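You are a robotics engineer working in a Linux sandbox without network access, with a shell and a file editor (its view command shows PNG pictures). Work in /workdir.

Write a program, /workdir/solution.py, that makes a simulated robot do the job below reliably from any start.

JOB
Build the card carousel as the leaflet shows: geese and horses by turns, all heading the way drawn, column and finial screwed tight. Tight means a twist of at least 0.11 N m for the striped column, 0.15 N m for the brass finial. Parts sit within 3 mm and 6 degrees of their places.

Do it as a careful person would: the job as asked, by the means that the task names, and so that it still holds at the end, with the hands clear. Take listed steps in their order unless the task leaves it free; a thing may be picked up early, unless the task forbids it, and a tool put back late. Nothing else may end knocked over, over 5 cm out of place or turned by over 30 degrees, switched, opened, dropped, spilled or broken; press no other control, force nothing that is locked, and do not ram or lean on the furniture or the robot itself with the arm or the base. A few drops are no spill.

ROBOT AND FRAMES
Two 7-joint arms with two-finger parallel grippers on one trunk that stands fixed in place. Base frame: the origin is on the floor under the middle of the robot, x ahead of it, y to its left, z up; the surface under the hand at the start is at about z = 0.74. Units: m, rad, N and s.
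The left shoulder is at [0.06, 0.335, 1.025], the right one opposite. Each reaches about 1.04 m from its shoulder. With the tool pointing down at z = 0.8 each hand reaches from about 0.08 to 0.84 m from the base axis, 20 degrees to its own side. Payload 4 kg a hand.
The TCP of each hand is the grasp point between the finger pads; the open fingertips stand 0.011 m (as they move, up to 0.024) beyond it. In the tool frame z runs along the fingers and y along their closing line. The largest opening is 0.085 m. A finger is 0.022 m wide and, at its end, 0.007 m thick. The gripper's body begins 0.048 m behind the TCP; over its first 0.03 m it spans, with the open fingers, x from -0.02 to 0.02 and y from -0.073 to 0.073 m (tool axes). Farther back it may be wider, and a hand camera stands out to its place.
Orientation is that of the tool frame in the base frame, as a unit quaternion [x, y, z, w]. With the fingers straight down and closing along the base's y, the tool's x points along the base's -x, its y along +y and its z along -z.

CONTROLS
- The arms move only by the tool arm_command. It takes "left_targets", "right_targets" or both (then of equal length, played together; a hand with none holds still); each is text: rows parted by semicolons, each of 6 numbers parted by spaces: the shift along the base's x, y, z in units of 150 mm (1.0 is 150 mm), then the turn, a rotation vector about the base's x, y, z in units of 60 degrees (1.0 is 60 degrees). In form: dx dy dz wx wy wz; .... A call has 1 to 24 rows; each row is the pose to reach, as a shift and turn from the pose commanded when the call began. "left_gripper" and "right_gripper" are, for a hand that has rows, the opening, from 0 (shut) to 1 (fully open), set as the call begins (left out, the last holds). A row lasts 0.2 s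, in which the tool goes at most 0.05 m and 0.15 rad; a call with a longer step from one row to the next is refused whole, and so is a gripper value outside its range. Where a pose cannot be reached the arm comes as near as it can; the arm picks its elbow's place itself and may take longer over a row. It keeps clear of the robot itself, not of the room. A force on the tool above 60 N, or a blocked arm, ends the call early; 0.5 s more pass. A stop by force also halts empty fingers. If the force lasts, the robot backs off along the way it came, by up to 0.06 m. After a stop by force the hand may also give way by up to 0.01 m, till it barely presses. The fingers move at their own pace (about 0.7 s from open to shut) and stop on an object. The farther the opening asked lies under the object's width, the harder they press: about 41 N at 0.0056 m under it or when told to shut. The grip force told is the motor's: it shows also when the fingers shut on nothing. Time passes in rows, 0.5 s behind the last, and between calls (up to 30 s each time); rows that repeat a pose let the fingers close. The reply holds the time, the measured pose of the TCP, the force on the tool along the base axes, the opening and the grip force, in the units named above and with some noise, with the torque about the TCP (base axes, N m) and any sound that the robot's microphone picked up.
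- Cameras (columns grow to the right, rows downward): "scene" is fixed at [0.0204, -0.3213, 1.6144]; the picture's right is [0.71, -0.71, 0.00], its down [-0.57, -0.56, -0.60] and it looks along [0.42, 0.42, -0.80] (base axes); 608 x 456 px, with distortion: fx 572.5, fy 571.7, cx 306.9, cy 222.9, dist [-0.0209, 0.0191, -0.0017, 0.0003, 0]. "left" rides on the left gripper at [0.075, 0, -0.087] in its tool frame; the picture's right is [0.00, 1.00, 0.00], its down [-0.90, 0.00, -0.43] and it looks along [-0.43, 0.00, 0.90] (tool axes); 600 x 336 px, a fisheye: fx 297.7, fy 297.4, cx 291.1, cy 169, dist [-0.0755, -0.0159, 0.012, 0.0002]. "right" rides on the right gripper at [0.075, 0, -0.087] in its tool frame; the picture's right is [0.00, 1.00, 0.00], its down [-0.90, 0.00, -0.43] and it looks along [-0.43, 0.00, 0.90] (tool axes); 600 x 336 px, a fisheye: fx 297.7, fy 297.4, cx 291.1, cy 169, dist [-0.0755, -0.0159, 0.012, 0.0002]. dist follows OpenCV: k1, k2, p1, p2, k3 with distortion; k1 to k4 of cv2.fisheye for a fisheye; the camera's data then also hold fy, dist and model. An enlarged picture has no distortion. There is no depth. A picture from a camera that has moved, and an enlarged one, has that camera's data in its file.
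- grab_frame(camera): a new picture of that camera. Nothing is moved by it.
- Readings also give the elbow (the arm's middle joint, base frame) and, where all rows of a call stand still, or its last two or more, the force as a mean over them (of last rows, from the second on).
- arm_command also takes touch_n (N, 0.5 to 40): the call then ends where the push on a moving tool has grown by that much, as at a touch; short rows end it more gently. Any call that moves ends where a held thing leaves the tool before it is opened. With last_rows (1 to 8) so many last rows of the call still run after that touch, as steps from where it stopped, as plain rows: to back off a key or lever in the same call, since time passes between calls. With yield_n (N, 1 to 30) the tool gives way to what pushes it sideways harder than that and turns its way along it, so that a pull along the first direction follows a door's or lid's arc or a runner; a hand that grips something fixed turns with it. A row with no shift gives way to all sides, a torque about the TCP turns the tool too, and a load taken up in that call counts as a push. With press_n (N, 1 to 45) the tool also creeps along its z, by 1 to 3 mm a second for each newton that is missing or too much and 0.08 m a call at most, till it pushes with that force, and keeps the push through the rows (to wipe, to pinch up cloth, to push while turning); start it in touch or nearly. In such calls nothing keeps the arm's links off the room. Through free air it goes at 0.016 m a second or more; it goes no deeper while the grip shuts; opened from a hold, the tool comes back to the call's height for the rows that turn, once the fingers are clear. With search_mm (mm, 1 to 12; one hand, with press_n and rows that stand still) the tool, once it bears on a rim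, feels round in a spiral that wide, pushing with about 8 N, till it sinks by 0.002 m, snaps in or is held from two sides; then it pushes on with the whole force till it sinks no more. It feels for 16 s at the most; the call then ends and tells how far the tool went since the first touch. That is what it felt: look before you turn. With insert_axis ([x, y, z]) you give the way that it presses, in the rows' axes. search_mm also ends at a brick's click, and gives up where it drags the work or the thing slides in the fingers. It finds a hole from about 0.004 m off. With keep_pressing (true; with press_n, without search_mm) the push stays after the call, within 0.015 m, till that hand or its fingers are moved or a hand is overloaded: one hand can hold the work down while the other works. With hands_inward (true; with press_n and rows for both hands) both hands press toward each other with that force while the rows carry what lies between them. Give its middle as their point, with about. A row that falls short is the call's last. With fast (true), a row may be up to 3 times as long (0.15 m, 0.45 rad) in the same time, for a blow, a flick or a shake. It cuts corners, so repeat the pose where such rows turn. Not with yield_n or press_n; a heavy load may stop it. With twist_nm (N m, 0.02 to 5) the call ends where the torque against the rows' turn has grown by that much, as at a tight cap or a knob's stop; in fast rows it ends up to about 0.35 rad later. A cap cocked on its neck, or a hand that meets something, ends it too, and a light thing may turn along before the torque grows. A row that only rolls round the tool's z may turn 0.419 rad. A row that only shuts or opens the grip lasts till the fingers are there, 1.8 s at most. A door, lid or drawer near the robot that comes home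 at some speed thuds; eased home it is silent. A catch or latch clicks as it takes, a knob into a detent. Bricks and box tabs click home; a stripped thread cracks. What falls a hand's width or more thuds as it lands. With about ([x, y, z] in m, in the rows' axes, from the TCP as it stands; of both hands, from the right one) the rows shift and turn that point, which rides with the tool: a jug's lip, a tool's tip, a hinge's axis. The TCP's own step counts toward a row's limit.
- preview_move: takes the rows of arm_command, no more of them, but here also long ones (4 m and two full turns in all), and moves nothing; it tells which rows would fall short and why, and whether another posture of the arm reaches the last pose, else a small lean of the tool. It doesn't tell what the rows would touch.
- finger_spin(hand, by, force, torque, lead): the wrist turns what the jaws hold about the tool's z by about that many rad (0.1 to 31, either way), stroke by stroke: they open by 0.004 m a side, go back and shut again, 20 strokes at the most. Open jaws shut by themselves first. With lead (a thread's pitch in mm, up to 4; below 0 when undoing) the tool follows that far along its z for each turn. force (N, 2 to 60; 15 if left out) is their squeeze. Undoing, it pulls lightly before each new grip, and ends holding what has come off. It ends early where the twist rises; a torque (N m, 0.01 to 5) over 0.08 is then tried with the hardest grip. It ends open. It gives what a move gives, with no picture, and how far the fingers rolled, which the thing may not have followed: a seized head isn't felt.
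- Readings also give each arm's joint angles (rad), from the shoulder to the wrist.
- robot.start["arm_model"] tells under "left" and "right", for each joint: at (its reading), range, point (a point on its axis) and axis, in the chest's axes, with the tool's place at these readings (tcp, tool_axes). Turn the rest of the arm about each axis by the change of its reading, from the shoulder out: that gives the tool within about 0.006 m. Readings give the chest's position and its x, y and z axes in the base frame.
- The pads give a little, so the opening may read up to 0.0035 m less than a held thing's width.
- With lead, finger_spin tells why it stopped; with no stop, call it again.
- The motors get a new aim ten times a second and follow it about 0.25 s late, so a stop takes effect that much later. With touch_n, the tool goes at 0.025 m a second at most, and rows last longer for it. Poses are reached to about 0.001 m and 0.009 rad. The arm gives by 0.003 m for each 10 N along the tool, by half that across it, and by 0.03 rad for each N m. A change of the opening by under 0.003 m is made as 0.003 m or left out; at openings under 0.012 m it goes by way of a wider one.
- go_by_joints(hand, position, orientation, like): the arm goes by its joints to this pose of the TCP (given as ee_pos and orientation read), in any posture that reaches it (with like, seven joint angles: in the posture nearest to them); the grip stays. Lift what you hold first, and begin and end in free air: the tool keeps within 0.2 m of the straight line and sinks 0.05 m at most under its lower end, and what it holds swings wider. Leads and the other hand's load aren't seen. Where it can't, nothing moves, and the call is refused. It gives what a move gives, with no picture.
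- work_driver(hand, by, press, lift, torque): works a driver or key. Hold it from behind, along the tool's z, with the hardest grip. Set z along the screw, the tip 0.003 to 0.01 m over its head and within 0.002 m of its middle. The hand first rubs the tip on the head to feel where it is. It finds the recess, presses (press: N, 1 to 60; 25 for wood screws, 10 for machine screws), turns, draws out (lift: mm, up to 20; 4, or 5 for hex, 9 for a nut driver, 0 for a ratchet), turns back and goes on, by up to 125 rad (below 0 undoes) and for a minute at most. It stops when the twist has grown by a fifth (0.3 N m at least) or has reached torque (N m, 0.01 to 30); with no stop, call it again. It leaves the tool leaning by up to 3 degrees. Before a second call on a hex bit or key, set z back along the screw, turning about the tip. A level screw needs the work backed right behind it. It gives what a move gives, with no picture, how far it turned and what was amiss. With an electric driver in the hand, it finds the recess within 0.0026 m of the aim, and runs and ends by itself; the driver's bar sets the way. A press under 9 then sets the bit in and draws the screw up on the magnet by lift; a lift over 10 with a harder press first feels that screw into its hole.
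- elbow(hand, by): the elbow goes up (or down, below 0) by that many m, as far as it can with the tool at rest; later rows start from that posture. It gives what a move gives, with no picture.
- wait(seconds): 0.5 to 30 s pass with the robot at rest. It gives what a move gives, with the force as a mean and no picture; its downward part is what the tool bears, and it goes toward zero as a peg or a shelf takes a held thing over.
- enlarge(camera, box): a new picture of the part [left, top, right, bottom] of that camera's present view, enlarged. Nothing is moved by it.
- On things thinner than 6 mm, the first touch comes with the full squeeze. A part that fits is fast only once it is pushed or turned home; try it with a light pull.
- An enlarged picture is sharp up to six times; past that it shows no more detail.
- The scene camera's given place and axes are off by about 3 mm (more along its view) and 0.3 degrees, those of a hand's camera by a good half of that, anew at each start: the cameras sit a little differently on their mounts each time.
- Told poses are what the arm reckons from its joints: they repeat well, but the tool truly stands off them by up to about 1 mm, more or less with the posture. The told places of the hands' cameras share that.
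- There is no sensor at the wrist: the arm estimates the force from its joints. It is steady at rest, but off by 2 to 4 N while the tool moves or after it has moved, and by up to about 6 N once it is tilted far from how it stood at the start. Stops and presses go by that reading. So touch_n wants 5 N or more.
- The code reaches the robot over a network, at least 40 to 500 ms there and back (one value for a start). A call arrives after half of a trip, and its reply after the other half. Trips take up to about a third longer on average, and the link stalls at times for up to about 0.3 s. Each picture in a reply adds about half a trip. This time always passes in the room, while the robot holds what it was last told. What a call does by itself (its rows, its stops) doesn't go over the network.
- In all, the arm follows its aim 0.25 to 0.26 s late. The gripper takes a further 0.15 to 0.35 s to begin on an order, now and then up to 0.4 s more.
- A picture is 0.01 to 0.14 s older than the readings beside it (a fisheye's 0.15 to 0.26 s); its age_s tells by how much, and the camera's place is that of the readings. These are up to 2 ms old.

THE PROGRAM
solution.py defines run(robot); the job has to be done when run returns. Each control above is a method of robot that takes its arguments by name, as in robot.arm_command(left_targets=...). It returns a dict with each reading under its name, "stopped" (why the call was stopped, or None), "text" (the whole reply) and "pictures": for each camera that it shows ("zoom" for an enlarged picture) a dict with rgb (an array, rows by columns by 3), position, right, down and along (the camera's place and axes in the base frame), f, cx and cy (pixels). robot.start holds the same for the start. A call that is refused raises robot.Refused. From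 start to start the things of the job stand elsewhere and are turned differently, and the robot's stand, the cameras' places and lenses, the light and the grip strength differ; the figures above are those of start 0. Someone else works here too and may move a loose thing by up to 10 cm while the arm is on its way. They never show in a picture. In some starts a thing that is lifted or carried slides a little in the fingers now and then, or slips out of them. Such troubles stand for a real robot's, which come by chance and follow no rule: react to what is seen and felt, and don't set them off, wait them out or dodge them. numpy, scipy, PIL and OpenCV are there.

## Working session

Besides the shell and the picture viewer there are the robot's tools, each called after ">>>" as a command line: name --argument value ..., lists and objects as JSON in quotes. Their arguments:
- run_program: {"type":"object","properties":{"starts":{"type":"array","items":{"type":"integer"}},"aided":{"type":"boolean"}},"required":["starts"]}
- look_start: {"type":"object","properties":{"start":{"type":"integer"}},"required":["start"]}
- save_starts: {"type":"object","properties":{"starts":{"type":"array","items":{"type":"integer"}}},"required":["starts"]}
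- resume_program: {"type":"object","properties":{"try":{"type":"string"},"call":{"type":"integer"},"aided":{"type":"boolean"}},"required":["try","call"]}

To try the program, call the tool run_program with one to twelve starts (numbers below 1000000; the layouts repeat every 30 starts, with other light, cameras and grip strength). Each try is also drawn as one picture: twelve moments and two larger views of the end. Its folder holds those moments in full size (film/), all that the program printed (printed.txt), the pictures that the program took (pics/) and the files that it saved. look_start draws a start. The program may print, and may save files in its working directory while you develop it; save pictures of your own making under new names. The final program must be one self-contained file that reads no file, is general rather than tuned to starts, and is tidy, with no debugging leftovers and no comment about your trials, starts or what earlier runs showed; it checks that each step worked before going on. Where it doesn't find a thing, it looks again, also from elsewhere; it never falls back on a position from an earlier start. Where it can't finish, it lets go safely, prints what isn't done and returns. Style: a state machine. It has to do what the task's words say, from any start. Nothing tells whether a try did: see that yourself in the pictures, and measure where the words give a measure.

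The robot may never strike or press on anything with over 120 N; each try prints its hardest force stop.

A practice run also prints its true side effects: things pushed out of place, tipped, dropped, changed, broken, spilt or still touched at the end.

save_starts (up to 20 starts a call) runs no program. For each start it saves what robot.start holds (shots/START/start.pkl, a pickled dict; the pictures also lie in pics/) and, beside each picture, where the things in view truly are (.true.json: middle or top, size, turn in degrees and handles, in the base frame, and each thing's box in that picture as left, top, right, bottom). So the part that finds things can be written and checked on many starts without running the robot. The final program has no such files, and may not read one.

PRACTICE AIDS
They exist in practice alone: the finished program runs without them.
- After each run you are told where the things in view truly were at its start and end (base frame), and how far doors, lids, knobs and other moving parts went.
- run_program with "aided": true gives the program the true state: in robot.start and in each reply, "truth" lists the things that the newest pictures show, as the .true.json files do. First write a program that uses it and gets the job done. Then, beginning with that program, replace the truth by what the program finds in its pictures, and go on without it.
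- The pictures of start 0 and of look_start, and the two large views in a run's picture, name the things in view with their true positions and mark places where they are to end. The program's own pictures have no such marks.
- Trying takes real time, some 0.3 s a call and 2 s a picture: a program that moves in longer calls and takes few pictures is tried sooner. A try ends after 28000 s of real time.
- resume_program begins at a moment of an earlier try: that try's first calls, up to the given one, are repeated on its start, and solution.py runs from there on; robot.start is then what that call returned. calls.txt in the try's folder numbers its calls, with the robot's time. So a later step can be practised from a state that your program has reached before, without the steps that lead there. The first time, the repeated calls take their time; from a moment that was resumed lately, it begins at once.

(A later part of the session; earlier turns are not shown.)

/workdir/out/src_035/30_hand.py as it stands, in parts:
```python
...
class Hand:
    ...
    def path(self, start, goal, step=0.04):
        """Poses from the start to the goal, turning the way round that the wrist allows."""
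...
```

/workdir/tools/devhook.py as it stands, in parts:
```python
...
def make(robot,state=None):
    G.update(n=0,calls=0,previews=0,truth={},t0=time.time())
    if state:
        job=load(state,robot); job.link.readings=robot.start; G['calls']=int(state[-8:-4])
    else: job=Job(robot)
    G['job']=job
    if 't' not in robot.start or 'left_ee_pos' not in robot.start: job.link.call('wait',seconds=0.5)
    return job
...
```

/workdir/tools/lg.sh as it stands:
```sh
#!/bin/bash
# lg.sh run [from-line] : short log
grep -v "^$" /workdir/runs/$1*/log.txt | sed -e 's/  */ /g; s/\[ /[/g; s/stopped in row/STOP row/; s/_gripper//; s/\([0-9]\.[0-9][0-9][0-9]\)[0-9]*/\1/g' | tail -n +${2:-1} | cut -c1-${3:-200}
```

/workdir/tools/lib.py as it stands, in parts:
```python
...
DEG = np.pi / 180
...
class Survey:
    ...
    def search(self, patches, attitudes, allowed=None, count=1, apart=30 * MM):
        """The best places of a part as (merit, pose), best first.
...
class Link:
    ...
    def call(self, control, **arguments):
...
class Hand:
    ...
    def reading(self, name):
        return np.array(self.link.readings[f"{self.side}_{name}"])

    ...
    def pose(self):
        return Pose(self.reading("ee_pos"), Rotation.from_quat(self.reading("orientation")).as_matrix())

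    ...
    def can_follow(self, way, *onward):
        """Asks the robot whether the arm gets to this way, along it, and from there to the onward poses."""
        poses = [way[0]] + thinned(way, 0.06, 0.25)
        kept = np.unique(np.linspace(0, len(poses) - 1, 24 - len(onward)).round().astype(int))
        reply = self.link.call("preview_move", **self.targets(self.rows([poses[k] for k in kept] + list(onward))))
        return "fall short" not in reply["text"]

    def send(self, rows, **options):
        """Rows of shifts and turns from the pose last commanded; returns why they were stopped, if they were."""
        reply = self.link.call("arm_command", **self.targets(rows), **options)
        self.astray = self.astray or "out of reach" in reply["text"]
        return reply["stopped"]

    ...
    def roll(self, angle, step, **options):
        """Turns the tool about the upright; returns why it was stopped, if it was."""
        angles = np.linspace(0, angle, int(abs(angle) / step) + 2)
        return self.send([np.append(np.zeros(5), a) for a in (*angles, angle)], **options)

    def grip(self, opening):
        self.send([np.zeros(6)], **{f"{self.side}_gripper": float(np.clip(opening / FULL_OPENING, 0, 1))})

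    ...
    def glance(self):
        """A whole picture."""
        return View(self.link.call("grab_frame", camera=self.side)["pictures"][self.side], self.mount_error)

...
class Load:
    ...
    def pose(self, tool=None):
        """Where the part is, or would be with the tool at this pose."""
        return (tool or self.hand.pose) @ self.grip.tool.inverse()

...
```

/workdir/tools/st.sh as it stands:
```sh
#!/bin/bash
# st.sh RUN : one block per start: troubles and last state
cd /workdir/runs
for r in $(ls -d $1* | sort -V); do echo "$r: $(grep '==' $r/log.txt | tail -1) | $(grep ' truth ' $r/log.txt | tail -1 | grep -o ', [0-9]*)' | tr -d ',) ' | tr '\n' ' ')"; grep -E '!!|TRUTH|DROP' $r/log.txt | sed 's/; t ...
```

>>> run_program --starts '[43,45,48,44]' --aided true

```text
start 43: the program ran to its end; ended at 222 s after 215 calls; force stops 0; side effects: none; picture: runs/038_start43/film.png
truly, at the start (base frame, m): carousel base middle [0.467, -0.12, 0.78], turned -90.0 degrees; plastic washer middle [0.302, 0.016, 0.759], turned -90.0 degrees; carousel deck middle [0.289, 0.139, 0.762], turned -161.0 degrees; carousel goose middle [0.441, -0.274, 0.801], turned -90.0 degrees; carousel horse middle [0.441, -0.35, 0.801], turned -90.0 degrees; carousel goose middle [0.521, -0.425, 0.801], turned -90.0 degrees; carousel horse middle [0.521, -0.275, 0.801], turned -90.0 degrees; carousel goose middle [0.521, -0.35, 0.801], turned -90.0 degrees; carousel horse middle [0.441, -0.425, 0.801], turned -90.0 degrees; striped canopy middle [0.495, 0.145, 0.773], turned -90.0 degrees; pennant flag middle [0.331, -0.372, 0.777], turned -90.0 degrees; striped column middle [0.507, 0.015, 0.814], turned -90.0 degrees; brass finial middle [0.325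, -0.162, 0.762], turned 128.0 degrees; carousel project board middle [0.412, -0.119, 0.751], turned -90.0 degrees; carousel leaflet middle [0.757, -0.12, 0.873], turned -88.0 degrees
truly, at the end (base frame, m): carousel base middle [0.416, -0.058, 0.78], turned -91.0 degrees; plastic washer middle [0.416, -0.057, 0.771], turned -148.0 degrees; carousel deck middle [0.289, 0.139, 0.762], turned -161.0 degrees; carousel goose middle [0.441, -0.274, 0.801], turned -90.0 degrees; carousel horse middle [0.441, -0.35, 0.801], turned -90.0 degrees; carousel goose middle [0.521, -0.425, 0.801], turned -90.0 degrees; carousel horse middle [0.521, -0.275, 0.801], turned -90.0 degrees; carousel goose middle [0.521, -0.35, 0.801], turned -90.0 degrees; carousel horse middle [0.441, -0.425, 0.801], turned -90.0 degrees; striped canopy middle [0.495, 0.145, 0.773], turned -90.0 degrees; pennant flag middle [0.331, -0.372, 0.777], turned -90.0 degrees; striped column middle [0.507, 0.015, 0.814], turned -90.0 degrees; brass finial middle [0.325, -0.162, 0.762], turned 128.0 degrees; battery light bar middle [0.479, -0.665, 0.757], turned -90.0 degrees; tree layer middle [0.526, -0.665, 0.799], turned -90.0 degrees; scalloped mount middle [0.574, -0.665, 0.799], turned -90.0 degrees
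CALIBRATE: the base is not where it was seen
FIND: the deck is not in sight

start 45: the program ran to its end; ended at 1246 s after 899 calls; force stops 0; side effects: none; picture: runs/038_start45/film.png
truly, at the start (base frame, m): carousel base middle [0.504, -0.024, 0.78], turned -88.0 degrees; plastic washer middle [0.335, 0.106, 0.759], turned -88.0 degrees; carousel deck middle [0.361, 0.227, 0.762], turned -88.0 degrees; carousel goose middle [0.484, -0.18, 0.801], turned -88.0 degrees; carousel horse middle [0.486, -0.255, 0.801], turned -88.0 degrees; carousel goose middle [0.569, -0.327, 0.801], turned -88.0 degrees; carousel horse middle [0.564, -0.177, 0.801], turned -88.0 degrees; carousel goose middle [0.566, -0.252, 0.801], turned -88.0 degrees; carousel horse middle [0.489, -0.33, 0.801], turned -88.0 degrees; striped canopy middle [0.523, 0.242, 0.773], turned -88.0 degrees; pennant flag middle [0.377, -0.281, 0.777], turned -88.0 degrees; striped column middle [0.708, -0.017, 0.755], turned 164.0 degrees; brass finial middle [0.443, -0.224, 0.762], turned -179.0 degrees; carousel project board middle [0.449, -0.026, 0.751], turned -88.0 degrees; carousel leaflet middle [0.819, -0.063, 0.873], turned -99.0 degrees
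truly, at the end (base frame, m): carousel base middle [0.505, -0.022, 0.78], turned -89.0 degrees; carousel deck middle [0.505, -0.021, 0.786], turned 179.0 degrees; carousel goose middle [0.459, -0.047, 0.824], turned -61.0 degrees; carousel horse middle [0.46, 0.005, 0.824], turned -121.0 degrees; carousel goose middle [0.55, -0.048, 0.824], turned 60.0 degrees; carousel horse middle [0.505, -0.073, 0.824], turned -1.0 degrees; striped canopy middle [0.505, -0.022, 0.896], turned 165.0 degrees; pennant flag middle [0.505, -0.035, 0.962], turned -89.0 degrees; striped column middle [0.505, -0.022, 0.865], turned -133.0 degrees; brass finial middle [0.505, -0.022, 0.933], turned 164.0 degrees; tree layer middle [0.576, -0.615, 0.799], turned -90.0 degrees; battery light bar middle [0.529, -0.615, 0.757], turned -90.0 degrees; scalloped mount middle [0.624, -0.615, 0.799], turned -90.0 degrees; grass layer middle [0.675, -0.615, 0.799], turned -90.0 degrees; sky layer middle [0.72, -0.615, 0.799], turned -90.0 degrees; light box case middle [0.6, -0.82, 0.802], turned -90.0 degrees
The carousel is built.

start 48: the program ran to its end; ended at 475 s after 364 calls; force stops 0; side effects: none; picture: runs/038_start48/film.png
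truly, at the start (base frame, m): carousel base middle [0.431, 0.073, 0.78], turned -90.0 degrees; plastic washer middle [0.266, 0.208, 0.759], turned -90.0 degrees; carousel deck middle [0.304, 0.356, 0.762], turned -7.0 degrees; carousel goose middle [0.406, -0.082, 0.801], turned -90.0 degrees; carousel horse middle [0.406, -0.157, 0.801], turned -90.0 degrees; carousel goose middle [0.486, -0.232, 0.801], turned -90.0 degrees; carousel horse middle [0.486, -0.083, 0.801], turned -90.0 degrees; carousel goose middle [0.486, -0.157, 0.801], turned -90.0 degrees; carousel horse middle [0.406, -0.232, 0.801], turned -90.0 degrees; striped canopy middle [0.483, 0.335, 0.773], turned -90.0 degrees; pennant flag middle [0.296, -0.18, 0.777], turned -90.0 degrees; striped column middle [0.559, 0.222, 0.762], turned 97.0 degrees; brass finial middle [0.361, -0.041, 0.762], turned -140.0 degrees; carousel leaflet middle [0.701, 0.072, 0.873], turned -90.0 degrees; carousel project board middle [0.376, 0.073, 0.751], turned -90.0 degrees; scalloped mount middle [0.574, -0.515, 0.799], turned -90.0 degrees
truly, at the end (base frame, m): carousel base middle [0.431, 0.073, 0.78], turned -90.0 degrees; carousel deck middle [0.431, 0.073, 0.786], turned 0.0 degrees; carousel goose middle [0.406, -0.082, 0.801], turned -90.0 degrees; carousel horse middle [0.406, -0.157, 0.801], turned -90.0 degrees; carousel goose middle [0.486, -0.232, 0.801], turned -90.0 degrees; carousel horse middle [0.486, -0.083, 0.801], turned -90.0 degrees; carousel goose middle [0.486, -0.157, 0.801], turned -90.0 degrees; carousel horse middle [0.406, -0.232, 0.801], turned -90.0 degrees; striped canopy middle [0.483, 0.335, 0.773], turned -90.0 degrees; pennant flag middle [0.296, -0.18, 0.777],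 turned -90.0 degrees; striped column middle [0.431, 0.073, 0.865], turned 70.0 degrees; brass finial middle [0.361, -0.041, 0.762], turned -140.0 degrees; carousel project board middle [0.376, 0.073, 0.751], turned -90.0 degrees; carousel leaflet middle [0.701, 0.072, 0.873], turned -90.0 degrees
CHECK: the column does not sit in its place
CHECK: the column does not sit in its place

start 44: the program ran to its end; ended at 1320 s after 895 calls; force stops 0; side effects: none; picture: runs/038_start44/film.png
truly, at the start (base frame, m): carousel base middle [0.592, 0.019, 0.78], turned -90.0 degrees; plastic washer middle [0.426, 0.153, 0.759], turned -90.0 degrees; carousel deck middle [0.416, 0.303, 0.762], turned -47.0 degrees; carousel goose middle [0.568, -0.136, 0.801], turned -90.0 degrees; carousel horse middle [0.569, -0.211, 0.801], turned -90.0 degrees; carousel goose middle [0.649, -0.285, 0.801], turned -90.0 degrees; carousel horse middle [0.648, -0.135, 0.801], turned -90.0 degrees; carousel goose middle [0.649, -0.21, 0.801], turned -90.0 degrees; carousel horse middle [0.569, -0.286, 0.801], turned -90.0 degrees; striped canopy middle [0.642, 0.3, 0.773], turned -70.0 degrees; pennant flag middle [0.459, -0.234, 0.777], turned -90.0 degrees; striped column middle [0.631, 0.155, 0.814], turned -90.0 degrees; brass finial middle [0.503, -0.155, 0.762], turned 25.0 degrees; carousel project board middle [0.537, 0.019, 0.751], turned -90.0 degrees; carousel leaflet middle [0.859, -0.056, 0.873], turned -89.0 degrees
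truly, at the end (base frame, m): carousel base middle [0.595, 0.021, 0.78], turned -90.0 degrees; carousel deck middle [0.595, 0.021, 0.786], turned 14.0 degrees; carousel goose middle [0.545, 0.036, 0.824], turned -106.0 degrees; carousel horse middle [0.557, -0.015, 0.824], turned -46.0 degrees; carousel goose middle [0.632, 0.057, 0.824], turned 133.0 degrees; carousel horse middle [0.582, 0.072, 0.824], turned -167.0 degrees; carousel horse middle [0.645, 0.007, 0.824], turned 73.0 degrees; striped canopy middle [0.595, 0.022, 0.896], turned -41.0 degrees; pennant flag middle [0.459, -0.235, 0.777], turned -90.0 degrees; striped column middle [0.595, 0.021, 0.865], turned 90.0 degrees; brass finial middle [0.595, 0.021, 0.933], turned 23.0 degrees; carousel project board middle [0.537, 0.019, 0.751], turned -90.0 degrees; carousel leaflet middle [0.859, -0.056, 0.873], turned -89.0 degrees; battery light bar middle [0.629, -0.565, 0.757], turned -90.0 degrees; tree layer middle [0.676, -0.565, 0.799], turned -90.0 degrees; scalloped mount middle [0.724, -0.565, 0.799], turned -90.0 degrees
SCREW: the finial does not get tight
CHECK: the finial does not sit in its place
```

```bash
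cd /workdir && tools/st.sh 038; echo; tools/lg.sh 038_start43 1 190 | grep -v "glance foot" | tail -14;  echo; tools/lg.sh 038_start48 1 190 | grep -v "glance foot" | grep -A4 "== CHECK column"; echo;  tools/lg.sh 038_start44 1 150 | grep -v "glance foot" | awk '/== MOUNT finial/{f=1} f' | cut -c1-200 | head -36
```

```text
038_start43: [118 222s] == RECOVER deck 1 t=222 previews 97 | 
    [31 58s] !! TROUBLE the base is not where it was seen
    [49 80s] TRUTH [([0.302, 0.016, 0.759], -90.0, 0)]
    [75 132s] TRUTH [([0.302, 0.016, 0.759], -90.0, 0)]
    [118 222s] !! TROUBLE the deck is not in sight
038_start44: [647 1650s] == RECOVER finial 10 t=1320 previews 248 | 0 0 0 0 0 0 0 
    [579 1478s] !! TROUBLE the finial does not get tight
    [599 1506s] TRUTH [([0.594, 0.019, 0.933], 34.0, 0), ([0.595, 0.019, 0.933], 34.0, 0)]
    [647 1650s] !! TROUBLE the finial does not sit in its place
038_start45: [632 1530s] == FINISH flag 12 t=1241 previews 265 | 0 0 0 0 0 0 0 
038_start48: [238 494s] == RECOVER column 2 t=475 previews 126 | 0 
    [211 456s] !! TROUBLE the column does not sit in its place
    [232 481s] TRUTH [([0.431, 0.073, 0.865], 70.0, 0)]
    [238 494s] !! TROUBLE the column does not sit in its place

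[114 211s] f026_washer_inspect sup 0.89 p [416.4 -57.5 769. ] loc [-0.5 0.5 0. ] rot [0. 0. 0.] TRUE d[-0. 1. 0.] tilt 0 yaw -148.0 (est lean 0.0 yaw -60)
[114 212s] f027_washer_fit_freely sup 0.88 p [416.3 -57.6 768.6] loc [0.1 -0.1 -0.4] rot [-0.1 -0.1 -0. ] TRUE d[-0. 1. 0.] tilt 0 yaw -148.0 (est lean 0.2 yaw -60)
[114 212s] == FIND deck 1 t=212 previews 87
[114 212s] truth []
[116 215s] preview <genexpr> ['right hand would fall short: row 8, 9, 10, 11, 12 (row 8: joint 1 at its end (1 is at the shoulder); short by 0.01 m and 0.192 rad; another posture of']
[116 216s] preview <genexpr> ['right hand would fall short: row 10, 11, 12 (row 10: joint 1 at its end (1 is at the shoulder); short by 0.011 m and 0.209 rad; another posture of the']
[116 216s] preview <genexpr> ['right hand would fall short: row 7, 8, 9, 10, 11, 12, 13 (row 7: joint 1 at its end (1 is at the shoulder); short by 0.012 m and 0.192 rad; another po']
[116 216s] preview <genexpr> ['right hand would fall short: row 9, 10, 11, 12, 13, 14 (row 9: joint 1 at its end (1 is at the shoulder); short by 0.004 m and 0.052 rad; another post']
[116 216s] preview <genexpr> ['right hand would fall short: row 11, 12, 13 (row 11: joint 1 at its end (1 is at the shoulder); short by 0.012 m and 0.244 rad; another posture of the']
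[116 217s] preview <genexpr> ['right hand would fall short: row 12, 13 (row 12: joint 1 at its end (1 is at the shoulder); short by 0.006 m and 0.105 rad; another posture of the arm']
[118 221s] f028_deck_examine sup 0.21 p [159.1 -530.4 749. ] loc [-7.9 8.6 0. ] rot [0. 0. 0.6] TRUE d[130. 669. 0.] tilt 0 yaw -161.0 (est lean 0.0 yaw 1)
[118 222s] f029_deck_fit_freely sup 0.28 p [159.3 -532.5 748.6] loc [0.1 -2.2 -0.4] rot [-8.5 -4.7 5.5] TRUE d[131. 670. 1.] tilt 0 yaw -161.0 (est lean 9.7 yaw 6)
[118 222s] !! TROUBLE the deck is not in sight
[118 222s] == RECOVER deck 1 t=222 previews 97

[205 445s] == CHECK column 2 t=412 previews 100
[207 449s] f042_column_locate_carousel sup 0.75 p [431.4 72.1 773. ] loc [-1.8 -1.6 0. ] rot [0. 0. 0.4] 
[211 456s] f043_column_inspect sup 0.67 p [431.6 72. 799.5] loc [-2.7 0.1 0. ] rot [0. 0. 0.] TRUE d[-1. 1. 0.] tilt 0 yaw 70.0 (est lean 0.0 yaw -105)
[211 456s] f044_column_fit_freely sup 0.66 p [431.8 71.9 799.3] loc [0.1 0.2 -0.2] rot [0.3 -0.1 -0. ] TRUE d[-1. 1. 0.] tilt 0 yaw 70.0 (est lean 0.3 yaw -105)
[211 456s] !! TROUBLE the column does not sit in its place
--
[232 483s] == CHECK column 2 t=460 previews 122
[234 488s] f045_column_locate_carousel sup 0.81 p [431.5 72.1 773. ] loc [-1.7 -0.1 0. ] rot [0. 0. -0.] 
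[238 494s] f046_column_inspect sup 0.64 p [431.2 72.1 799.5] loc [-2.6 -0.3 0. ] rot [0. 0. 0.] TRUE d[-0. 1. 0.] tilt 0 yaw 70.0 (est lean 0.0 yaw -105)
[238 494s] f047_column_fit_freely sup 0.69 p [431.4 72.1 798.6] loc [-0. 0.2 -0.9] rot [0.2 -0.1 -0. ] TRUE d[-0. 1. 1.] tilt 0 yaw 70.0 (est lean 0.2 yaw -105)
[238 494s] !! TROUBLE the column does not sit in its place

[465 1022s] == MOUNT finial 10 t=1006 previews 217
[468 1029s] f114_finial_locate_carousel sup 0.98 p [593.2 20.8 872. ] loc [0.2 1.1 0. ] rot [0. 0. 0.] 
[469 1030s] f115_finial_measure_mouth sup 1.00 p [593.5 20. 930.5] loc [-0.9 0.1 0. ] rot [0. 0. 0.] 
[471 1033s] f116_finial_measure_load sup 1.00 p [594.8 19.2 953.5] loc [-1. -0.8 -1.4] rot [-0.2 -0.3 0. ] TRUE d[-1. -0. 1.] tilt 0 yaw 146.0 (est le
[473 1036s] r {'touch_n': 9} p [592.4 20.6 965.6] F [1.5 0.3 0.2] Tz -0.07 w 23.5 g 40 
[475 1038s] r {'touch_n': 9} p [592.6 19.9 960.6] F [0.8 1.1 0.7] Tz -0.13 w 23.5 g 40 
[477 1040s] r {'touch_n': 9} p [591.7 20.1 965.7] F [0.4 0.6 -1.9] Tz -0.30 w 23.5 g 40 
[479 1042s] r {'touch_n': 9} p [592.2 20. 960.3] F [0.2 0.3 0.8] Tz -0.18 w 23.5 g 40 
[481 1048s] r {'touch_n': 6} p [592.7 19.9 949.6] F [2.5 -0.1 3.4] Tz -0.11 w 23.5 g 39 
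[482 1052s] r {'right': 0.423} p [592.8 19.9 949.5] F [0.6 -0.3 0.4] Tz -0.12 w 35.7 g 0 
[483 1054s] == SCREW finial 10 t=1027 previews 221
[486 1061s] l {'left': 0.423} p [593.1 20.4 998.7] F [0. 1.8 -1.5] Tz -0.07 w 36.4 g 0 [('l base', -91.0), ('column', 89.0), ('finial', 146.0)]
[487 1062s] f117_finial_last_look sup 0.97 p [594.3 19.1 923.5] loc [-1.2 -0.3 0. ] rot [0. 0. -0.] TRUE d[-0. -0. 0.] tilt 0 yaw 146.0 (est lean 0.0 
[489 1064s] l {'touch_n': 10} p [594.1 19. 949.1] F [0.1 0.3 -0.2] Tz 0.15 w 36.4 g 0 [('l base', -91.0), ('column', 89.0), ('finial', 146.0)]
[490 1066s] l {'left': 0.0} p [594.1 19.1 949.2] F [-0.2 0.5 -0.3] Tz 0.15 w 23.5 g 40 [('l base', -91.0), ('column', 89.0), ('finial', 146.0)]
[491 1087s] l {'press_n': 6.0, 'twist_nm': 0.25} p [594.3 19. 948.5] F [-1.8 3.6 6. ] Tz -0.01 w 23.5 g 40 [('l base', -91.0), ('column', 89.0), ('fin
[492 1090s] l {'left': 0.423} p [594.3 19.1 948.5] F [-0.6 2.8 -0.5] Tz -0.02 w 35.7 g 0 [('l base', -91.0), ('column', 89.0), ('finial', -44.0)]
[495 1096s] l {'left': 0.0} p [594.4 19.4 949.6] F [0.6 0.3 -2.4] Tz 0.07 w 24.1 g 40 [('l base', -91.0), ('column', 89.0), ('finial', -44.0)]
[496 1117s] l {'press_n': 6.0, 'twist_nm': 0.25} p [594. 19.2 948.8] F [-0.7 -0.1 5.3] Tz 0.01 w 24.1 g 40 [('l base', -91.0), ('column', 89.0), ('fin
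[497 1120s] l {'left': 0.423} p [593.9 19.2 948.8] F [0.7 0.2 -0.4] Tz 0.00 w 36.0 g 0 [('l base', -91.0), ('column', 89.0), ('finial', 127.0)]
[500 1126s] l {'left': 0.0} p [594.9 19.5 950. ] F [-0.9 3.1 -1.2] Tz 0.00 w 23.5 g 40 [('l base', -91.0), ('column', 89.0), ('finial', 127.0)]
[501 1151s] l {'press_n': 6.0, 'twist_nm': 0.25} p [594.1 18.8 949.1] F [-2.9 1.7 5.3] Tz -0.02 w 23.5 g 40 [('l base', -91.0), ('column', 89.0), ('fi
[502 1155s] l {'left': 0.423} p [594. 18.8 949.1] F [-0.5 1.5 -1.6] Tz -0.04 w 36.0 g 0 [('l base', -91.0), ('column', 89.0), ('finial', -64.0)]
[505 1161s] l {'left': 0.0} p [594.1 18.8 950.2] F [-0.1 1.7 -1.5] Tz -0.03 w 23.5 g 40 [('l base', -91.0), ('column', 89.0), ('finial', -64.0)]
[506 1194s] l {'press_n': 6.0, 'twist_nm': 0.25} p [594.8 18.9 949.6] F [0. 3.3 6.3] Tz -0.06 w 23.5 g 40 [('l base', -91.0), ('column', 89.0), ('fini
[507 1198s] l {'left': 0.423} p [594.8 19. 949.6] F [0.9 1.6 -0.3] Tz -0.08 w 36.4 g 0 [('l base', -91.0), ('column', 89.0), ('finial', 106.0)]
[510 1204s] l {'left': 0.0} p [594.8 19.1 949.1] F [-1. 2.3 -1.5] Tz -0.02 w 23.5 g 40 [('l base', -91.0), ('column', 89.0), ('finial', 106.0)]
[511 1230s] l {'press_n': 6.0, 'twist_nm': 0.25} p [594.6 18.6 948.5] F [-1.7 1.3 5. ] Tz 0.03 w 23.5 g 40 [('l base', -91.0), ('column', 89.0), ('fin
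[512 1234s] l {'left': 0.423} p [594.6 18.6 948.5] F [0.3 1.1 -0.6] Tz 0.01 w 36.4 g 0 [('l base', -91.0), ('column', 89.0), ('finial', -84.0)]
[515 1240s] l {'left': 0.0} p [594.6 18.5 949.5] F [1.3 2.1 0.5] Tz 0.02 w 24.1 g 40 [('l base', -91.0), ('column', 89.0), ('finial', -84.0)]
[516 1264s] l {'press_n': 6.0, 'twist_nm': 0.25} p [594.8 18.9 948.5] F [-0.7 1.8 5.3] Tz 0.15 w 23.5 g 40 [('l base', -91.0), ('column', 89.0), ('fin
[517 1268s] l {'left': 0.423} p [594.8 18.9 948.5] F [-0.3 1.4 0.1] Tz 0.12 w 35.7 g 0 [('l base', -91.0), ('column', 89.0), ('finial', 92.0)]
[520 1273s] l {'left': 0.0} p [594.1 18.4 950.1] F [0.4 1.1 0.1] Tz -0.08 w 24.1 g 40 [('l base', -91.0), ('column', 89.0), ('finial', 92.0)]
[521 1277s] l {'press_n': 6.0, 'twist_nm': 0.25} p [594.3 18.6 949.8] F [1.4 0.4 -0.8] Tz -0.07 w 23.5 g 40 STOP row 3 (left hand): the torque grew by
[522 1284s] l {'press_n': 6.0} p [594.5 18.8 949.6] F [-0.5 1.9 6.2] Tz -0.03 w 23.5 g 40 [('l base', -91.0), ('column', 89.0), ('finial', 88.0)]
[523 1289s] l {'left': 0.423} p [594.4 18.7 949.7] F [0.2 2.1 -0.7] Tz -0.05 w 36.0 g 0 [('l base', -91.0), ('column', 89.0), ('finial', 88.0)]
```

View /workdir/runs/038_start45/film.png

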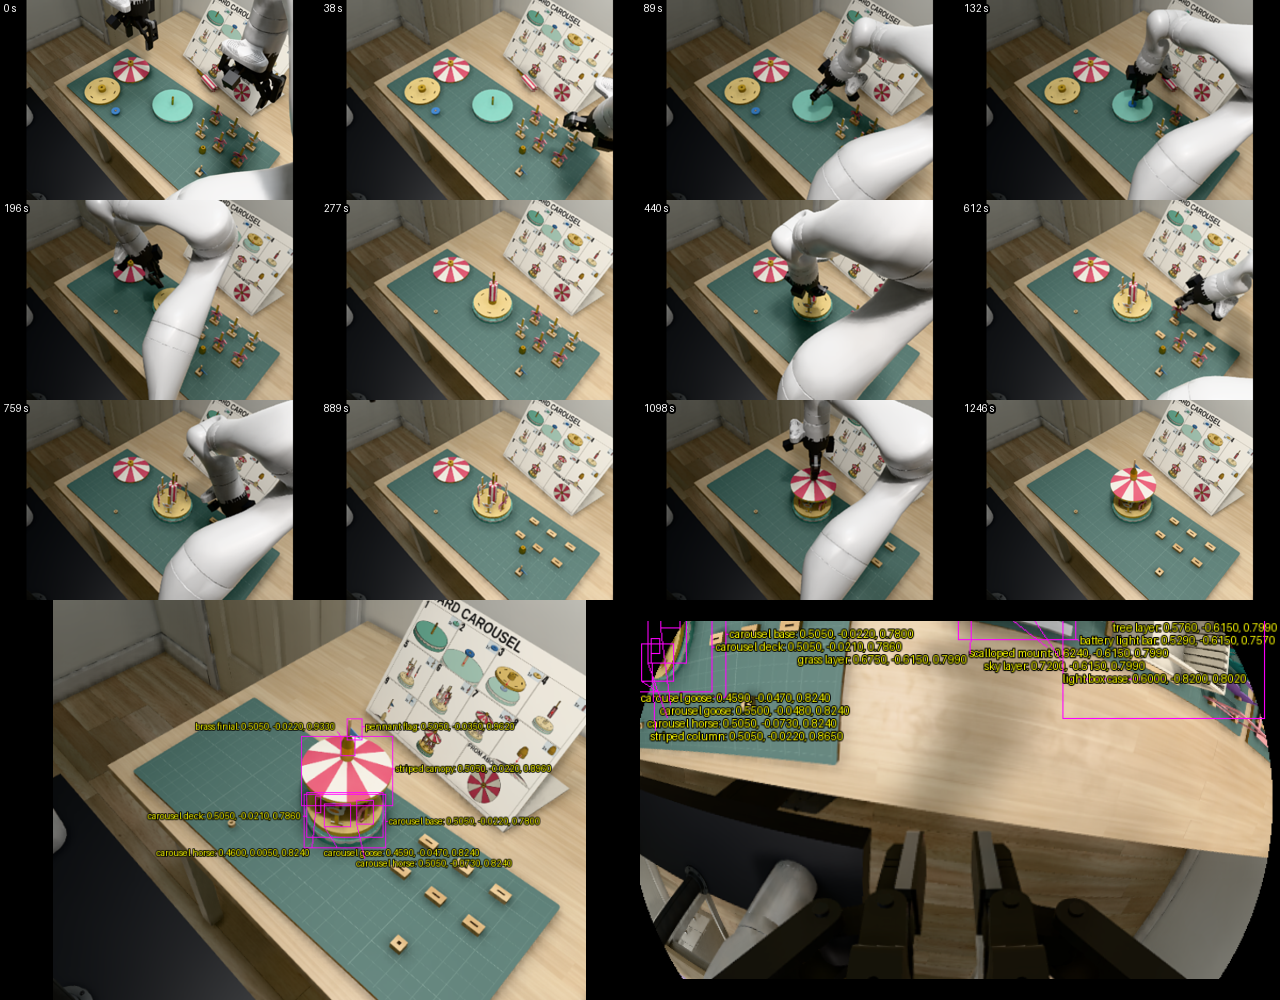

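```bash
cd /workdir
cat > tools/scr.py <<'E'
# scr.py RUN : the strokes of the screw steps
import sys,re,glob
for f in sorted(glob.glob('/workdir/runs/%s*/log.txt'%sys.argv[1])):
    on=False; out=[]
    for l in open(f):
        if '==' in l:
            on='SCREW' in l
            if on: name=l.split()[4]; out.append('\n  '+name+':')
        elif on and 'Tz' in l:
            tz=float(re.search(r'Tz (\S+)',l)[1]); z=re.search(r'p \[\s*\S+\s+\S+\s+(\S+?)\s*\]',l)[1]; g=re.search(r' g (\d+)',l)[1]
            y=dict(re.findall(r"\('(.{6})', (-?\d+)",l)); fz=re.search(r'F \[\s*\S+\s+\S+\s+(\S+?)\s*\]',l)[1]
            if 'press_n' in l: out.append(('S' if 'stopped' in l else 'R' if 'twist' in l else 's')+'(%s)'%fz); last=tz; G=g
            elif re.search(r"gripper': 0\.[1-9]",l) and out[-1][0] in 'SRs': out.append('%.2f@%s/b%s |'%(last-tz,y.get(name,'?'),y.get('l base','?')))
    print(f.split('/')[-2],'g',G if out else '',' '.join(out))
E
python3 tools/scr.py 038; tools/lg.sh 038_start44 1 220 | grep -v "glance foot" | grep -A5 "== CHECK finial"; tools/lg.sh 038_start43 1 420 | grep " mat "
```

```text
038_start43 g  
038_start44 g 40 
  column: R(7.3) 0.02@-99/b-89 | R(6.1) 0.02@70/b-90 | R(4.4) 0.05@-120/b-90 | R(6.7) -0.01@50/b-90 | R(4.8) 0.01@-140/b-90 | S(0.8) s(4.9) 0.57@89/b-91 | 
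  finial: R(6.) 0.01@-44/b-91 | R(5.3) 0.01@127/b-91 | R(5.3) 0.02@-64/b-91 | R(6.3) 0.02@106/b-91 | R(5.) 0.02@-84/b-91 | R(5.3) 0.03@92/b-91 | S(-0.8) s(6.2) 0.02@88/b-91 | S(-0.4) s(7.1) 0.04@83/b-91 | S(0.2) s(5.8) 0.02@76/b-92 | S(-1.4) s(5.4) 0.02@69/b-92 | S(0.3) s(3.9) 0.04@62/b-92 | S(0.7) s(4.6) 0.03@57/b-92 | S(-1.7) s(7.) 0.06@52/b-92 | S(-1.3) s(7.1) 0.01@49/b-90 | S(-1.3) s(4.6) 0.03@34/b-90 | S(-0.1) s(4.3) 0.27@34/b-91 | 
  finial: S(-0.8) s(5.) 0.21@32/b-91 | s(4.6) 0.15@30/b-91 | s(6.1) 0.17@29/b-91 | s(5.5) 0.27@28/b-91 | s(6.6) 0.06@25/b-91 | S(-2.3) s(5.8) 0.24@23/b-90 | s(5.4) 0.19@23/b-90 |
038_start45 g 30 
  column: R(5.8) 0.02@39/b-88 | R(5.3) 0.03@-151/b-88 | R(6.2) 0.02@19/b-88 | R(6.9) 0.00@-171/b-88 | R(6.7) 0.00@-1/b-88 | S(1.1) s(5.4) 0.44@-132/b-89 | 
  finial: R(6.9) 0.00@84/b-89 | R(3.7) 0.01@-106/b-89 | R(4.9) 0.03@63/b-89 | R(3.5) 0.02@-126/b-89 | S(-0.3) s(4.) 0.01@111/b-89 | R(5.9) 0.04@-78/b-89 | R(6.3) 0.03@-170/b-89 | S(0.) s(5.4) 0.22@-171/b-89 | s(4.8) 0.09@-171/b-89 | s(5.6) 0.05@-171/b-89 | S(1.2) s(7.5) 0.01@164/b-90 | S(0.1) s(5.1) 0.20@164/b-89 | s(5.7) 0.24@164/b-89 |
038_start48 g 36 
  column: R(5.9) 0.03@-121/b-90 | R(7.1) 0.02@49/b-90 | R(7.) -0.01@-141/b-90 | R(6.) 0.03@29/b-90 | R(6.2) 0.01@-161/b-90 | S(0.) s(5.6) 0.50@70/b-90 |
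[641 1639s] == CHECK finial 10 t=1308 previews 244
[643 1641s] f119_finial_locate_carousel sup 0.69 p [594.8 21.4 872. ] loc [-1.3 1.8 0. ] rot [0. 0. 0.] 
[647 1649s] f120_finial_inspect sup 0.74 p [595.4 20.5 920. ] loc [-2.4 -2.2 0. ] rot [0. 0. -0.] TRUE d[-0. 0. -0.] tilt 0 yaw 23.0 (est lean 0.0 yaw -240)
[647 1650s] f121_finial_fit_freely sup 0.80 p [595.5 20.5 919.7] loc [-0.1 -0.1 -0.3] rot [-0.1 0. 0. ] TRUE d[-0. 1. -0.] tilt 0 yaw 23.0 (est lean 0.1 yaw -240)
[647 1650s] !! TROUBLE the finial does not sit in its place
[647 1650s] == RECOVER finial 10 t=1320 previews 248
[20 36s] mat [413. -121. 749.] 0 leaflet [659. -123. 740.] 3 base [467. -119. 780.]; washer [303. 15. 759.]; deck [293. 129. 762.]; column [509. 17. 814.]; goose [523. -353. 801.]; goose [521. -429. 801.]; goose [439. -271. 801.]; horse [521. -275. 801.]; horse [437. -349. 801.]; horse [441. -425. 801.]; canopy [495. 151. 773.]; finial [325. -163. 762.]; flag [331. -363. 778.]
[49 86s] mat [413. -121. 749.] 0 leaflet [659. -123. 740.] 3 base [417. -55. 780.]; washer [305. 13. 759.]; deck [167. -533. 762.]; column [511. 15. 814.]; goose [521. -427. 801.]; goose [521. -351. 801.]; goose [439. -271. 801.]; horse [521. -273. 801.]; horse [439. -351. 801.]; horse [447. -407. 801.]; canopy [495. 151. 773.]; finial [327. -161. 762.]; flag [333. -359. 778.]
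[75 135s] mat [413. -119. 749.] 0 leaflet [659. -121. 740.] 2 base [417. -57. 780.]; washer [303. 19. 751.]; deck [167. -539. 762.]; column [509. 13. 814.]; goose [521. -351. 801.]; goose [521. -425. 801.]; goose [439. -271. 801.]; horse [521. -275. 801.]; horse [439. -351. 801.]; horse [447. -405. 801.]; canopy [495. 149. 773.]; finial [327. -161. 762.]; flag [335. -359. 778.]
```

```bash
cd /workdir && ls runs/038_start44/state_07* ; sed -n '705,760p' runs/038_start44/calls.txt | tr '\n' ';' | sed 's/arm_command/A/g; s/preview_move/P/g'; tools/lg.sh 038_start44 1 250 | grep -v "glance foot" | awk '/^\[521 /{f=1} f' | head -22 | sed 's/(left hand): the torque grew by.*measured one//; s/\[(.l base.*//' | cut -c1-190
```

```text
runs/038_start44/state_0704.pkl
705 1027.3 s P;706 1032.1 s A;707 1032.2 s P;708 1032.4 s P;709 1036.9 s A;710 1037.8 s A;711 1037.9 s enlarge;712 1039.0 s A;713 1041.3 s A;714 1042.7 s A;715 1048.8 s A;716 1050.4 s A;717 1054.5 s A;718 1055.5 s A;719 1057.0 s A;720 1063.0 s A;721 1064.8 s A;722 1068.9 s A;723 1070.0 s A;724 1071.4 s A;725 1077.4 s A;726 1079.1 s A;727 1083.2 s A;728 1084.3 s A;729 1085.5 s A;730 1093.4 s A;731 1095.1 s A;732 1099.2 s A;733 1100.2 s A;734 1101.5 s A;735 1107.5 s A;736 1109.2 s A;737 1113.3 s A;738 1114.4 s A;739 1115.6 s A;740 1122.1 s A;741 1123.8 s A;742 1127.9 s A;743 1129.1 s A;744 1130.3 s A;745 1131.5 s A;746 1133.3 s A;747 1135.1 s A;748 1136.3 s A;749 1137.5 s A;750 1138.9 s A;751 1140.0 s A;752 1141.8 s A;753 1143.5 s A;754 1144.7 s A;755 1145.7 s A;756 1147.1 s A;757 1148.3 s A;758 1150.1 s A;759 1151.7 s A;760 1152.9 s A;[521 1277s] l {'press_n': 6.0, 'twist_nm': 0.25} p [594.3 18.6 949.8] F [1.4 0.4 -0.8] Tz -0.07 w 23.5 g 40 STOP row 3 (left hand): the torque grew by the amount asked; the commanded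 pose is
[522 1284s] l {'press_n': 6.0} p [594.5 18.8 949.6] F [-0.5 1.9 6.2] Tz -0.03 w 23.5 g 40 
[523 1289s] l {'left': 0.423} p [594.4 18.7 949.7] F [0.2 2.1 -0.7] Tz -0.05 w 36.0 g 0 
[526 1293s] l {'left': 0.0} p [594.4 18.8 949.7] F [0.3 0.5 -1.6] Tz -0.11 w 24.1 g 40 
[527 1297s] l {'press_n': 6.0, 'twist_nm': 0.25} p [594.7 19.4 949.4] F [1.4 1.7 -0.4] Tz -0.06 w 24.1 g 39 STOP row 3 (left hand): the torque grew by the amount asked; the commanded pose is
[528 1302s] l {'press_n': 6.0} p [595. 19.4 949.2] F [-1.6 3. 7.1] Tz -0.04 w 24.1 g 40 
[529 1306s] l {'left': 0.423} p [595. 19.4 949.3] F [-0.4 2.9 -0.4] Tz -0.08 w 36.0 g 0 
[532 1310s] l {'left': 0.0} p [594.6 19.4 949.8] F [1.1 1.2 -1. ] Tz -0.14 w 23.5 g 40 
[533 1314s] l {'press_n': 6.0, 'twist_nm': 0.25} p [594. 19.4 949.6] F [0.2 1.6 0.2] Tz 0.09 w 24.1 g 40 STOP row 3 (left hand): the torque grew by the amount asked; the commanded pose is n 
[534 1320s] l {'press_n': 6.0} p [594.2 19.4 949.3] F [-1.3 1.9 5.8] Tz 0.04 w 24.1 g 40 
[535 1324s] l {'left': 0.423} p [594.2 19.4 949.4] F [0. 1.5 -0.3] Tz 0.02 w 36.0 g 0 
[538 1329s] l {'left': 0.0} p [594.2 19.4 949.6] F [0.6 1. -1.2] Tz -0.06 w 23.5 g 39 
[539 1333s] l {'press_n': 6.0, 'twist_nm': 0.25} p [594.5 19.6 949.3] F [-0.6 1.9 -1.4] Tz -0.28 w 23.5 g 40 STOP row 3 (left hand): the torque grew by the amount asked; the commanded pose i
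[540 1341s] l {'press_n': 6.0} p [594.6 19.5 949. ] F [-1.8 2.4 5.4] Tz 0.00 w 23.5 g 40 
[541 1345s] l {'left': 0.423} p [594.6 19.4 949.1] F [-1.1 1.7 -2.4] Tz -0.02 w 35.7 g 0 
[544 1350s] l {'left': 0.0} p [593.8 18.8 949.4] F [-0.2 1.8 -1.1] Tz 0.04 w 23.5 g 40 
[545 1355s] l {'press_n': 6.0, 'twist_nm': 0.25} p [593.9 18.7 949.1] F [-0.4 1.7 0.3] Tz -0.23 w 23.5 g 40 STOP row 3 (left hand): the torque grew by the amount asked; the commanded pose is
[546 1362s] l {'press_n': 6.0} p [593.9 18.8 948.9] F [0.3 0.8 3.9] Tz 0.00 w 23.5 g 40 
[547 1367s] l {'left': 0.423} p [593.8 18.8 949. ] F [0.6 1. -1.7] Tz -0.04 w 36.4 g 0 
[550 1372s] l {'left': 0.0} p [594.5 19.3 949.4] F [0.7 1.6 -0.5] Tz 0.03 w 23.5 g 39 
[551 1375s] l {'press_n': 6.0, 'twist_nm': 0.25} p [594.8 19.3 949.1] F [0.6 2.6 0.7] Tz -0.16 w 23.5 g 40 STOP row 3 (left hand): the torque grew by the amount asked; the commanded pose is 
[552 1381s] l {'press_n': 6.0} p [594.9 19.2 948.8] F [-0.2 0.7 4.6] Tz 0.06 w 23.5 g 40 
```

```bash
cd /workdir && cat > solution.py <<'E'
import sys; sys.path.insert(0,'/workdir/tools')
import devhook
from lib import *
def run(robot):
    j=devhook.make(robot,'/workdir/runs/038_start44/state_0704.pkl'); h=j.hands[0]
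    j.link.call('grab_frame',camera='scene')
    def show(t):
        T={x['name'][-6:]:x for x in j.link.readings.get('truth') or []}
        print(t,'yaw %.1f Tz %.2f Fz %.1f z %.1f'%(h.pose.yaw/DEG,h.reading('ft_torque')[2],h.reading('ft_force')[2],h.pose.p[2]*1000),[T[k]['yaw'] for k in('finial','canopy','column','l base') if k in T])
    h.glance(); show('open'); h.grip(0); show('shut')
    for k in range(16):
        h.send([[0,0,0,0,0,-5*DEG*s] for s in(.5,1,1,1,1)],press_n=6); show('step')
    h.grip(.036); show('open'); h.grip(0); show('shut')
    for k in range(5):
        h.send([[0,0,0,0,0,-2*DEG*s] for s in(.5,1,1,1,1)],press_n=6); show('step')
    j.link.call('wait',seconds=3); show('wait')
    h.grip(.036); show('open')
E
```

```text
(no output)
```

>>> resume_program --try "038_start44" --call 743 --aided true

```text
start 44: the program ran to its end; ended at 1173 s after 28 calls; force stops 0; side effects: none; picture: runs/039_start44/film.png
truly, at the start (base frame, m): carousel base middle [0.592, 0.019, 0.78], turned -90.0 degrees; plastic washer middle [0.426, 0.153, 0.759], turned -90.0 degrees; carousel deck middle [0.416, 0.303, 0.762], turned -47.0 degrees; carousel goose middle [0.568, -0.136, 0.801], turned -90.0 degrees; carousel horse middle [0.569, -0.211, 0.801], turned -90.0 degrees; carousel goose middle [0.649, -0.285, 0.801], turned -90.0 degrees; carousel horse middle [0.648, -0.135, 0.801], turned -90.0 degrees; carousel goose middle [0.649, -0.21, 0.801], turned -90.0 degrees; carousel horse middle [0.569, -0.286, 0.801], turned -90.0 degrees; striped canopy middle [0.642, 0.3, 0.773], turned -70.0 degrees; pennant flag middle [0.459, -0.234, 0.777], turned -90.0 degrees; striped column middle [0.631, 0.155, 0.814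], turned -90.0 degrees; brass finial middle [0.503, -0.155, 0.762], turned 25.0 degrees; carousel project board middle [0.537, 0.019, 0.751], turned -90.0 degrees; carousel leaflet middle [0.859, -0.056, 0.873], turned -89.0 degrees
truly, at the end (base frame, m): carousel base middle [0.595, 0.019, 0.78], turned -92.0 degrees; carousel deck middle [0.595, 0.019, 0.786], turned 12.0 degrees; carousel horse middle [0.556, -0.016, 0.824], turned -47.0 degrees; striped canopy middle [0.594, 0.019, 0.896], turned -48.0 degrees; pennant flag middle [0.459, -0.235, 0.777], turned -90.0 degrees; brass finial middle [0.595, 0.019, 0.933], turned 24.0 degrees; carousel project board middle [0.537, 0.019, 0.751], turned -90.0 degrees; carousel leaflet middle [0.859, -0.056, 0.873], turned -89.0 degrees; battery light bar middle [0.629, -0.565, 0.757], turned -90.0 degrees; tree layer middle [0.676, -0.565, 0.799], turned -90.0 degrees; scalloped mount middle [0.724, -0.565, 0.799], turned -90.0 degrees
open yaw -135.2 Tz -0.05 Fz -0.1 z 950.2 [92.0, -40.0, 89.0, -91.0]
shut yaw -135.2 Tz -0.01 Fz 0.0 z 949.9 [92.0, -40.0, 89.0, -91.0]
step yaw -139.9 Tz 0.02 Fz 5.0 z 949.8 [90.0, -41.0, 89.0, -91.0]
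step yaw -145.1 Tz -0.05 Fz 4.8 z 949.7 [85.0, -41.0, 89.0, -91.0]
step yaw -149.9 Tz 0.06 Fz 7.1 z 949.7 [80.0, -41.0, 89.0, -91.0]
step yaw -155.0 Tz -0.05 Fz 7.2 z 949.7 [75.0, -41.0, 89.0, -91.0]
step yaw -159.9 Tz 0.07 Fz 6.2 z 949.6 [70.0, -41.0, 89.0, -91.0]
step yaw -164.8 Tz 0.02 Fz 5.0 z 949.6 [65.0, -41.0, 89.0, -91.0]
step yaw -169.9 Tz -0.09 Fz 5.9 z 949.6 [60.0, -41.0, 89.0, -91.0]
step yaw -175.0 Tz 0.11 Fz 6.3 z 949.6 [55.0, -41.0, 89.0, -91.0]
step yaw -179.8 Tz -0.07 Fz 5.6 z 949.3 [61.0, -47.0, 89.0, -91.0]
step yaw -184.9 Tz 0.06 Fz 6.2 z 949.3 [56.0, -47.0, 89.0, -91.0]
step yaw -189.8 Tz -0.07 Fz 5.4 z 949.3 [51.0, -47.0, 89.0, -92.0]
step yaw -194.7 Tz 0.08 Fz 5.8 z 949.3 [47.0, -47.0, 89.0, -92.0]
step yaw -199.8 Tz -0.04 Fz 6.2 z 949.3 [41.0, -45.0, 91.0, -92.0]
step yaw -204.7 Tz 0.07 Fz 6.9 z 949.1 [39.0, -47.0, 88.0, -92.0]
step yaw -209.8 Tz 0.19 Fz 6.0 z 949.1 [34.0, -47.0, 88.0, -92.0]
step yaw -214.7 Tz 0.13 Fz 5.4 z 949.1 [29.0, -47.0, 88.0, -92.0]
open yaw -214.7 Tz -0.03 Fz -1.4 z 949.2 [29.0, -47.0, 88.0, -92.0]
shut yaw -214.7 Tz -0.03 Fz -1.2 z 949.3 [29.0, -47.0, 88.0, -92.0]
step yaw -216.8 Tz 0.14 Fz 5.4 z 948.9 [29.0, -48.0, 88.0, -92.0]
step yaw -218.9 Tz -0.01 Fz 6.2 z 948.9 [27.0, -48.0, 88.0, -92.0]
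step yaw -220.2 Tz 0.23 Fz 5.5 z 948.9 [26.0, -48.0, 88.0, -92.0]
step yaw -222.6 Tz 0.20 Fz 5.8 z 948.5 [26.0, -48.0, 88.0, -92.0]
step yaw -224.5 Tz 0.07 Fz 5.5 z 948.6 [24.0, -48.0, 88.0, -92.0]
wait yaw -224.6 Tz 0.05 Fz 5.2 z 948.6 [24.0, -48.0, 88.0, -92.0]
open yaw -224.6 Tz -0.02 Fz -0.4 z 948.7 [24.0, -48.0, 88.0, -92.0]
```

```bash
cd /workdir && cat > solution.py <<'E'
import sys; sys.path.insert(0,'/workdir/tools')
import devhook
from lib import *
def run(robot):
    j=devhook.make(robot,'/workdir/runs/038_start44/state_0704.pkl'); h=j.hands[0]
    j.link.call('grab_frame',camera='scene')
    def show(t):
        T={x['name'][-6:]:x for x in j.link.readings.get('truth') or []}
        print(t,'yaw %.1f Tz %.2f Fz %.1f z %.1f'%(h.pose.yaw/DEG,h.reading('ft_torque')[2],h.reading('ft_force')[2],h.pose.p[2]*1000),[T[k]['yaw'] for k in('finial','canopy','column','l base') if k in T])
    h.glance(); show('open')
    for k in range(3):
        r=j.link.call('finger_spin',hand='left',by=3.0,force=20,torque=0.3,lead=1.25); show('spin'); print(r['stopped'],[l for l in r['text'].split('\n') if not l.startswith(('t:','left','right','chest'))])
    h.grip(0); show('shut')
    for k in range(4):
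        h.roll(-10*DEG,.04,press_n=8); show('step')
        T=[]
        for i in range(4): j.link.call('wait',seconds=.5); T.append(h.reading('ft_torque')[2])
        print('   waits',np.round(T,2).tolist())
    h.grip(.036); show('open')
    T=[]
    for i in range(4): j.link.call('wait',seconds=.5); T.append(h.reading('ft_torque')[2])
    print('   waits',np.round(T,2).tolist())
E
```

```text
(no output)
```

>>> resume_program --try "038_start44" --call 743 --aided true

```text
start 44: the program ran to its end; ended at 1239 s after 31 calls; force stops 0; side effects: none; picture: runs/040_start44/film.png
truly, at the start (base frame, m): carousel base middle [0.592, 0.019, 0.78], turned -90.0 degrees; plastic washer middle [0.426, 0.153, 0.759], turned -90.0 degrees; carousel deck middle [0.416, 0.303, 0.762], turned -47.0 degrees; carousel goose middle [0.568, -0.136, 0.801], turned -90.0 degrees; carousel horse middle [0.569, -0.211, 0.801], turned -90.0 degrees; carousel goose middle [0.649, -0.285, 0.801], turned -90.0 degrees; carousel horse middle [0.648, -0.135, 0.801], turned -90.0 degrees; carousel goose middle [0.649, -0.21, 0.801], turned -90.0 degrees; carousel horse middle [0.569, -0.286, 0.801], turned -90.0 degrees; striped canopy middle [0.642, 0.3, 0.773], turned -70.0 degrees; pennant flag middle [0.459, -0.234, 0.777], turned -90.0 degrees; striped column middle [0.631, 0.155, 0.814], turned -90.0 degrees; brass finial middle [0.503, -0.155, 0.762], turned 25.0 degrees; carousel project board middle [0.537, 0.019, 0.751], turned -90.0 degrees; carousel leaflet middle [0.859, -0.056, 0.873], turned -89.0 degrees
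truly, at the end (base frame, m): carousel base middle [0.594, 0.018, 0.78], turned -16.0 degrees; carousel deck middle [0.594, 0.018, 0.786], turned 96.0 degrees; carousel goose middle [0.572, -0.033, 0.824], turned -24.0 degrees; striped canopy middle [0.594, 0.017, 0.896], turned 37.0 degrees; pennant flag middle [0.459, -0.235, 0.777], turned -90.0 degrees; brass finial middle [0.594, 0.018, 0.933], turned 125.0 degrees; carousel project board middle [0.537, 0.019, 0.751], turned -90.0 degrees; carousel leaflet middle [0.859, -0.056, 0.873], turned -89.0 degrees; battery light bar middle [0.629, -0.565, 0.757], turned -90.0 degrees; tree layer middle [0.676, -0.565, 0.799], turned -90.0 degrees; scalloped mount middle [0.724, -0.565, 0.799], turned -90.0 degrees
open yaw -135.2 Tz -0.05 Fz -0.1 z 950.2 [92.0, -40.0, -91.0]
spin yaw -169.6 Tz 0.00 Fz -0.5 z 949.6 [81.0, -51.0, -102.0]
the twist at the wrist rose to the torque asked for ['fingers rolled: 0.419', 'strokes: 2', 'stopped: the twist at the wrist rose to the torque asked for']
spin yaw 16.9 Tz 0.00 Fz 0.2 z 949.2 [-51.0, 177.0, 127.0]
None ['fingers rolled: 3.002', 'strokes: 3']
spin yaw 5.8 Tz -0.02 Fz -1.0 z 948.5 [166.0, 35.0, -15.0]
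None ['fingers rolled: 3.002', 'strokes: 5']
shut yaw 5.8 Tz -0.02 Fz -1.0 z 948.5 [166.0, 35.0, -15.0]
step yaw -4.2 Tz -0.02 Fz 7.1 z 948.2 [157.0, 35.0, -16.0]
   waits [-0.03, -0.03, -0.03, -0.03]
step yaw -14.1 Tz 0.08 Fz 8.2 z 948.1 [147.0, 35.0, -16.0]
   waits [0.07, 0.07, 0.07, 0.06]
step yaw -24.2 Tz 0.01 Fz 8.6 z 948.0 [137.0, 35.0, -16.0]
   waits [0.01, 0.01, 0.0, 0.0]
step yaw -34.1 Tz 0.02 Fz 8.6 z 948.0 [125.0, 37.0, -16.0]
   waits [0.02, 0.01, 0.01, 0.02]
open yaw -34.1 Tz -0.01 Fz -0.3 z 948.0 [125.0, 37.0, -16.0]
   waits [-0.01, 0.0, -0.01, -0.01]
```

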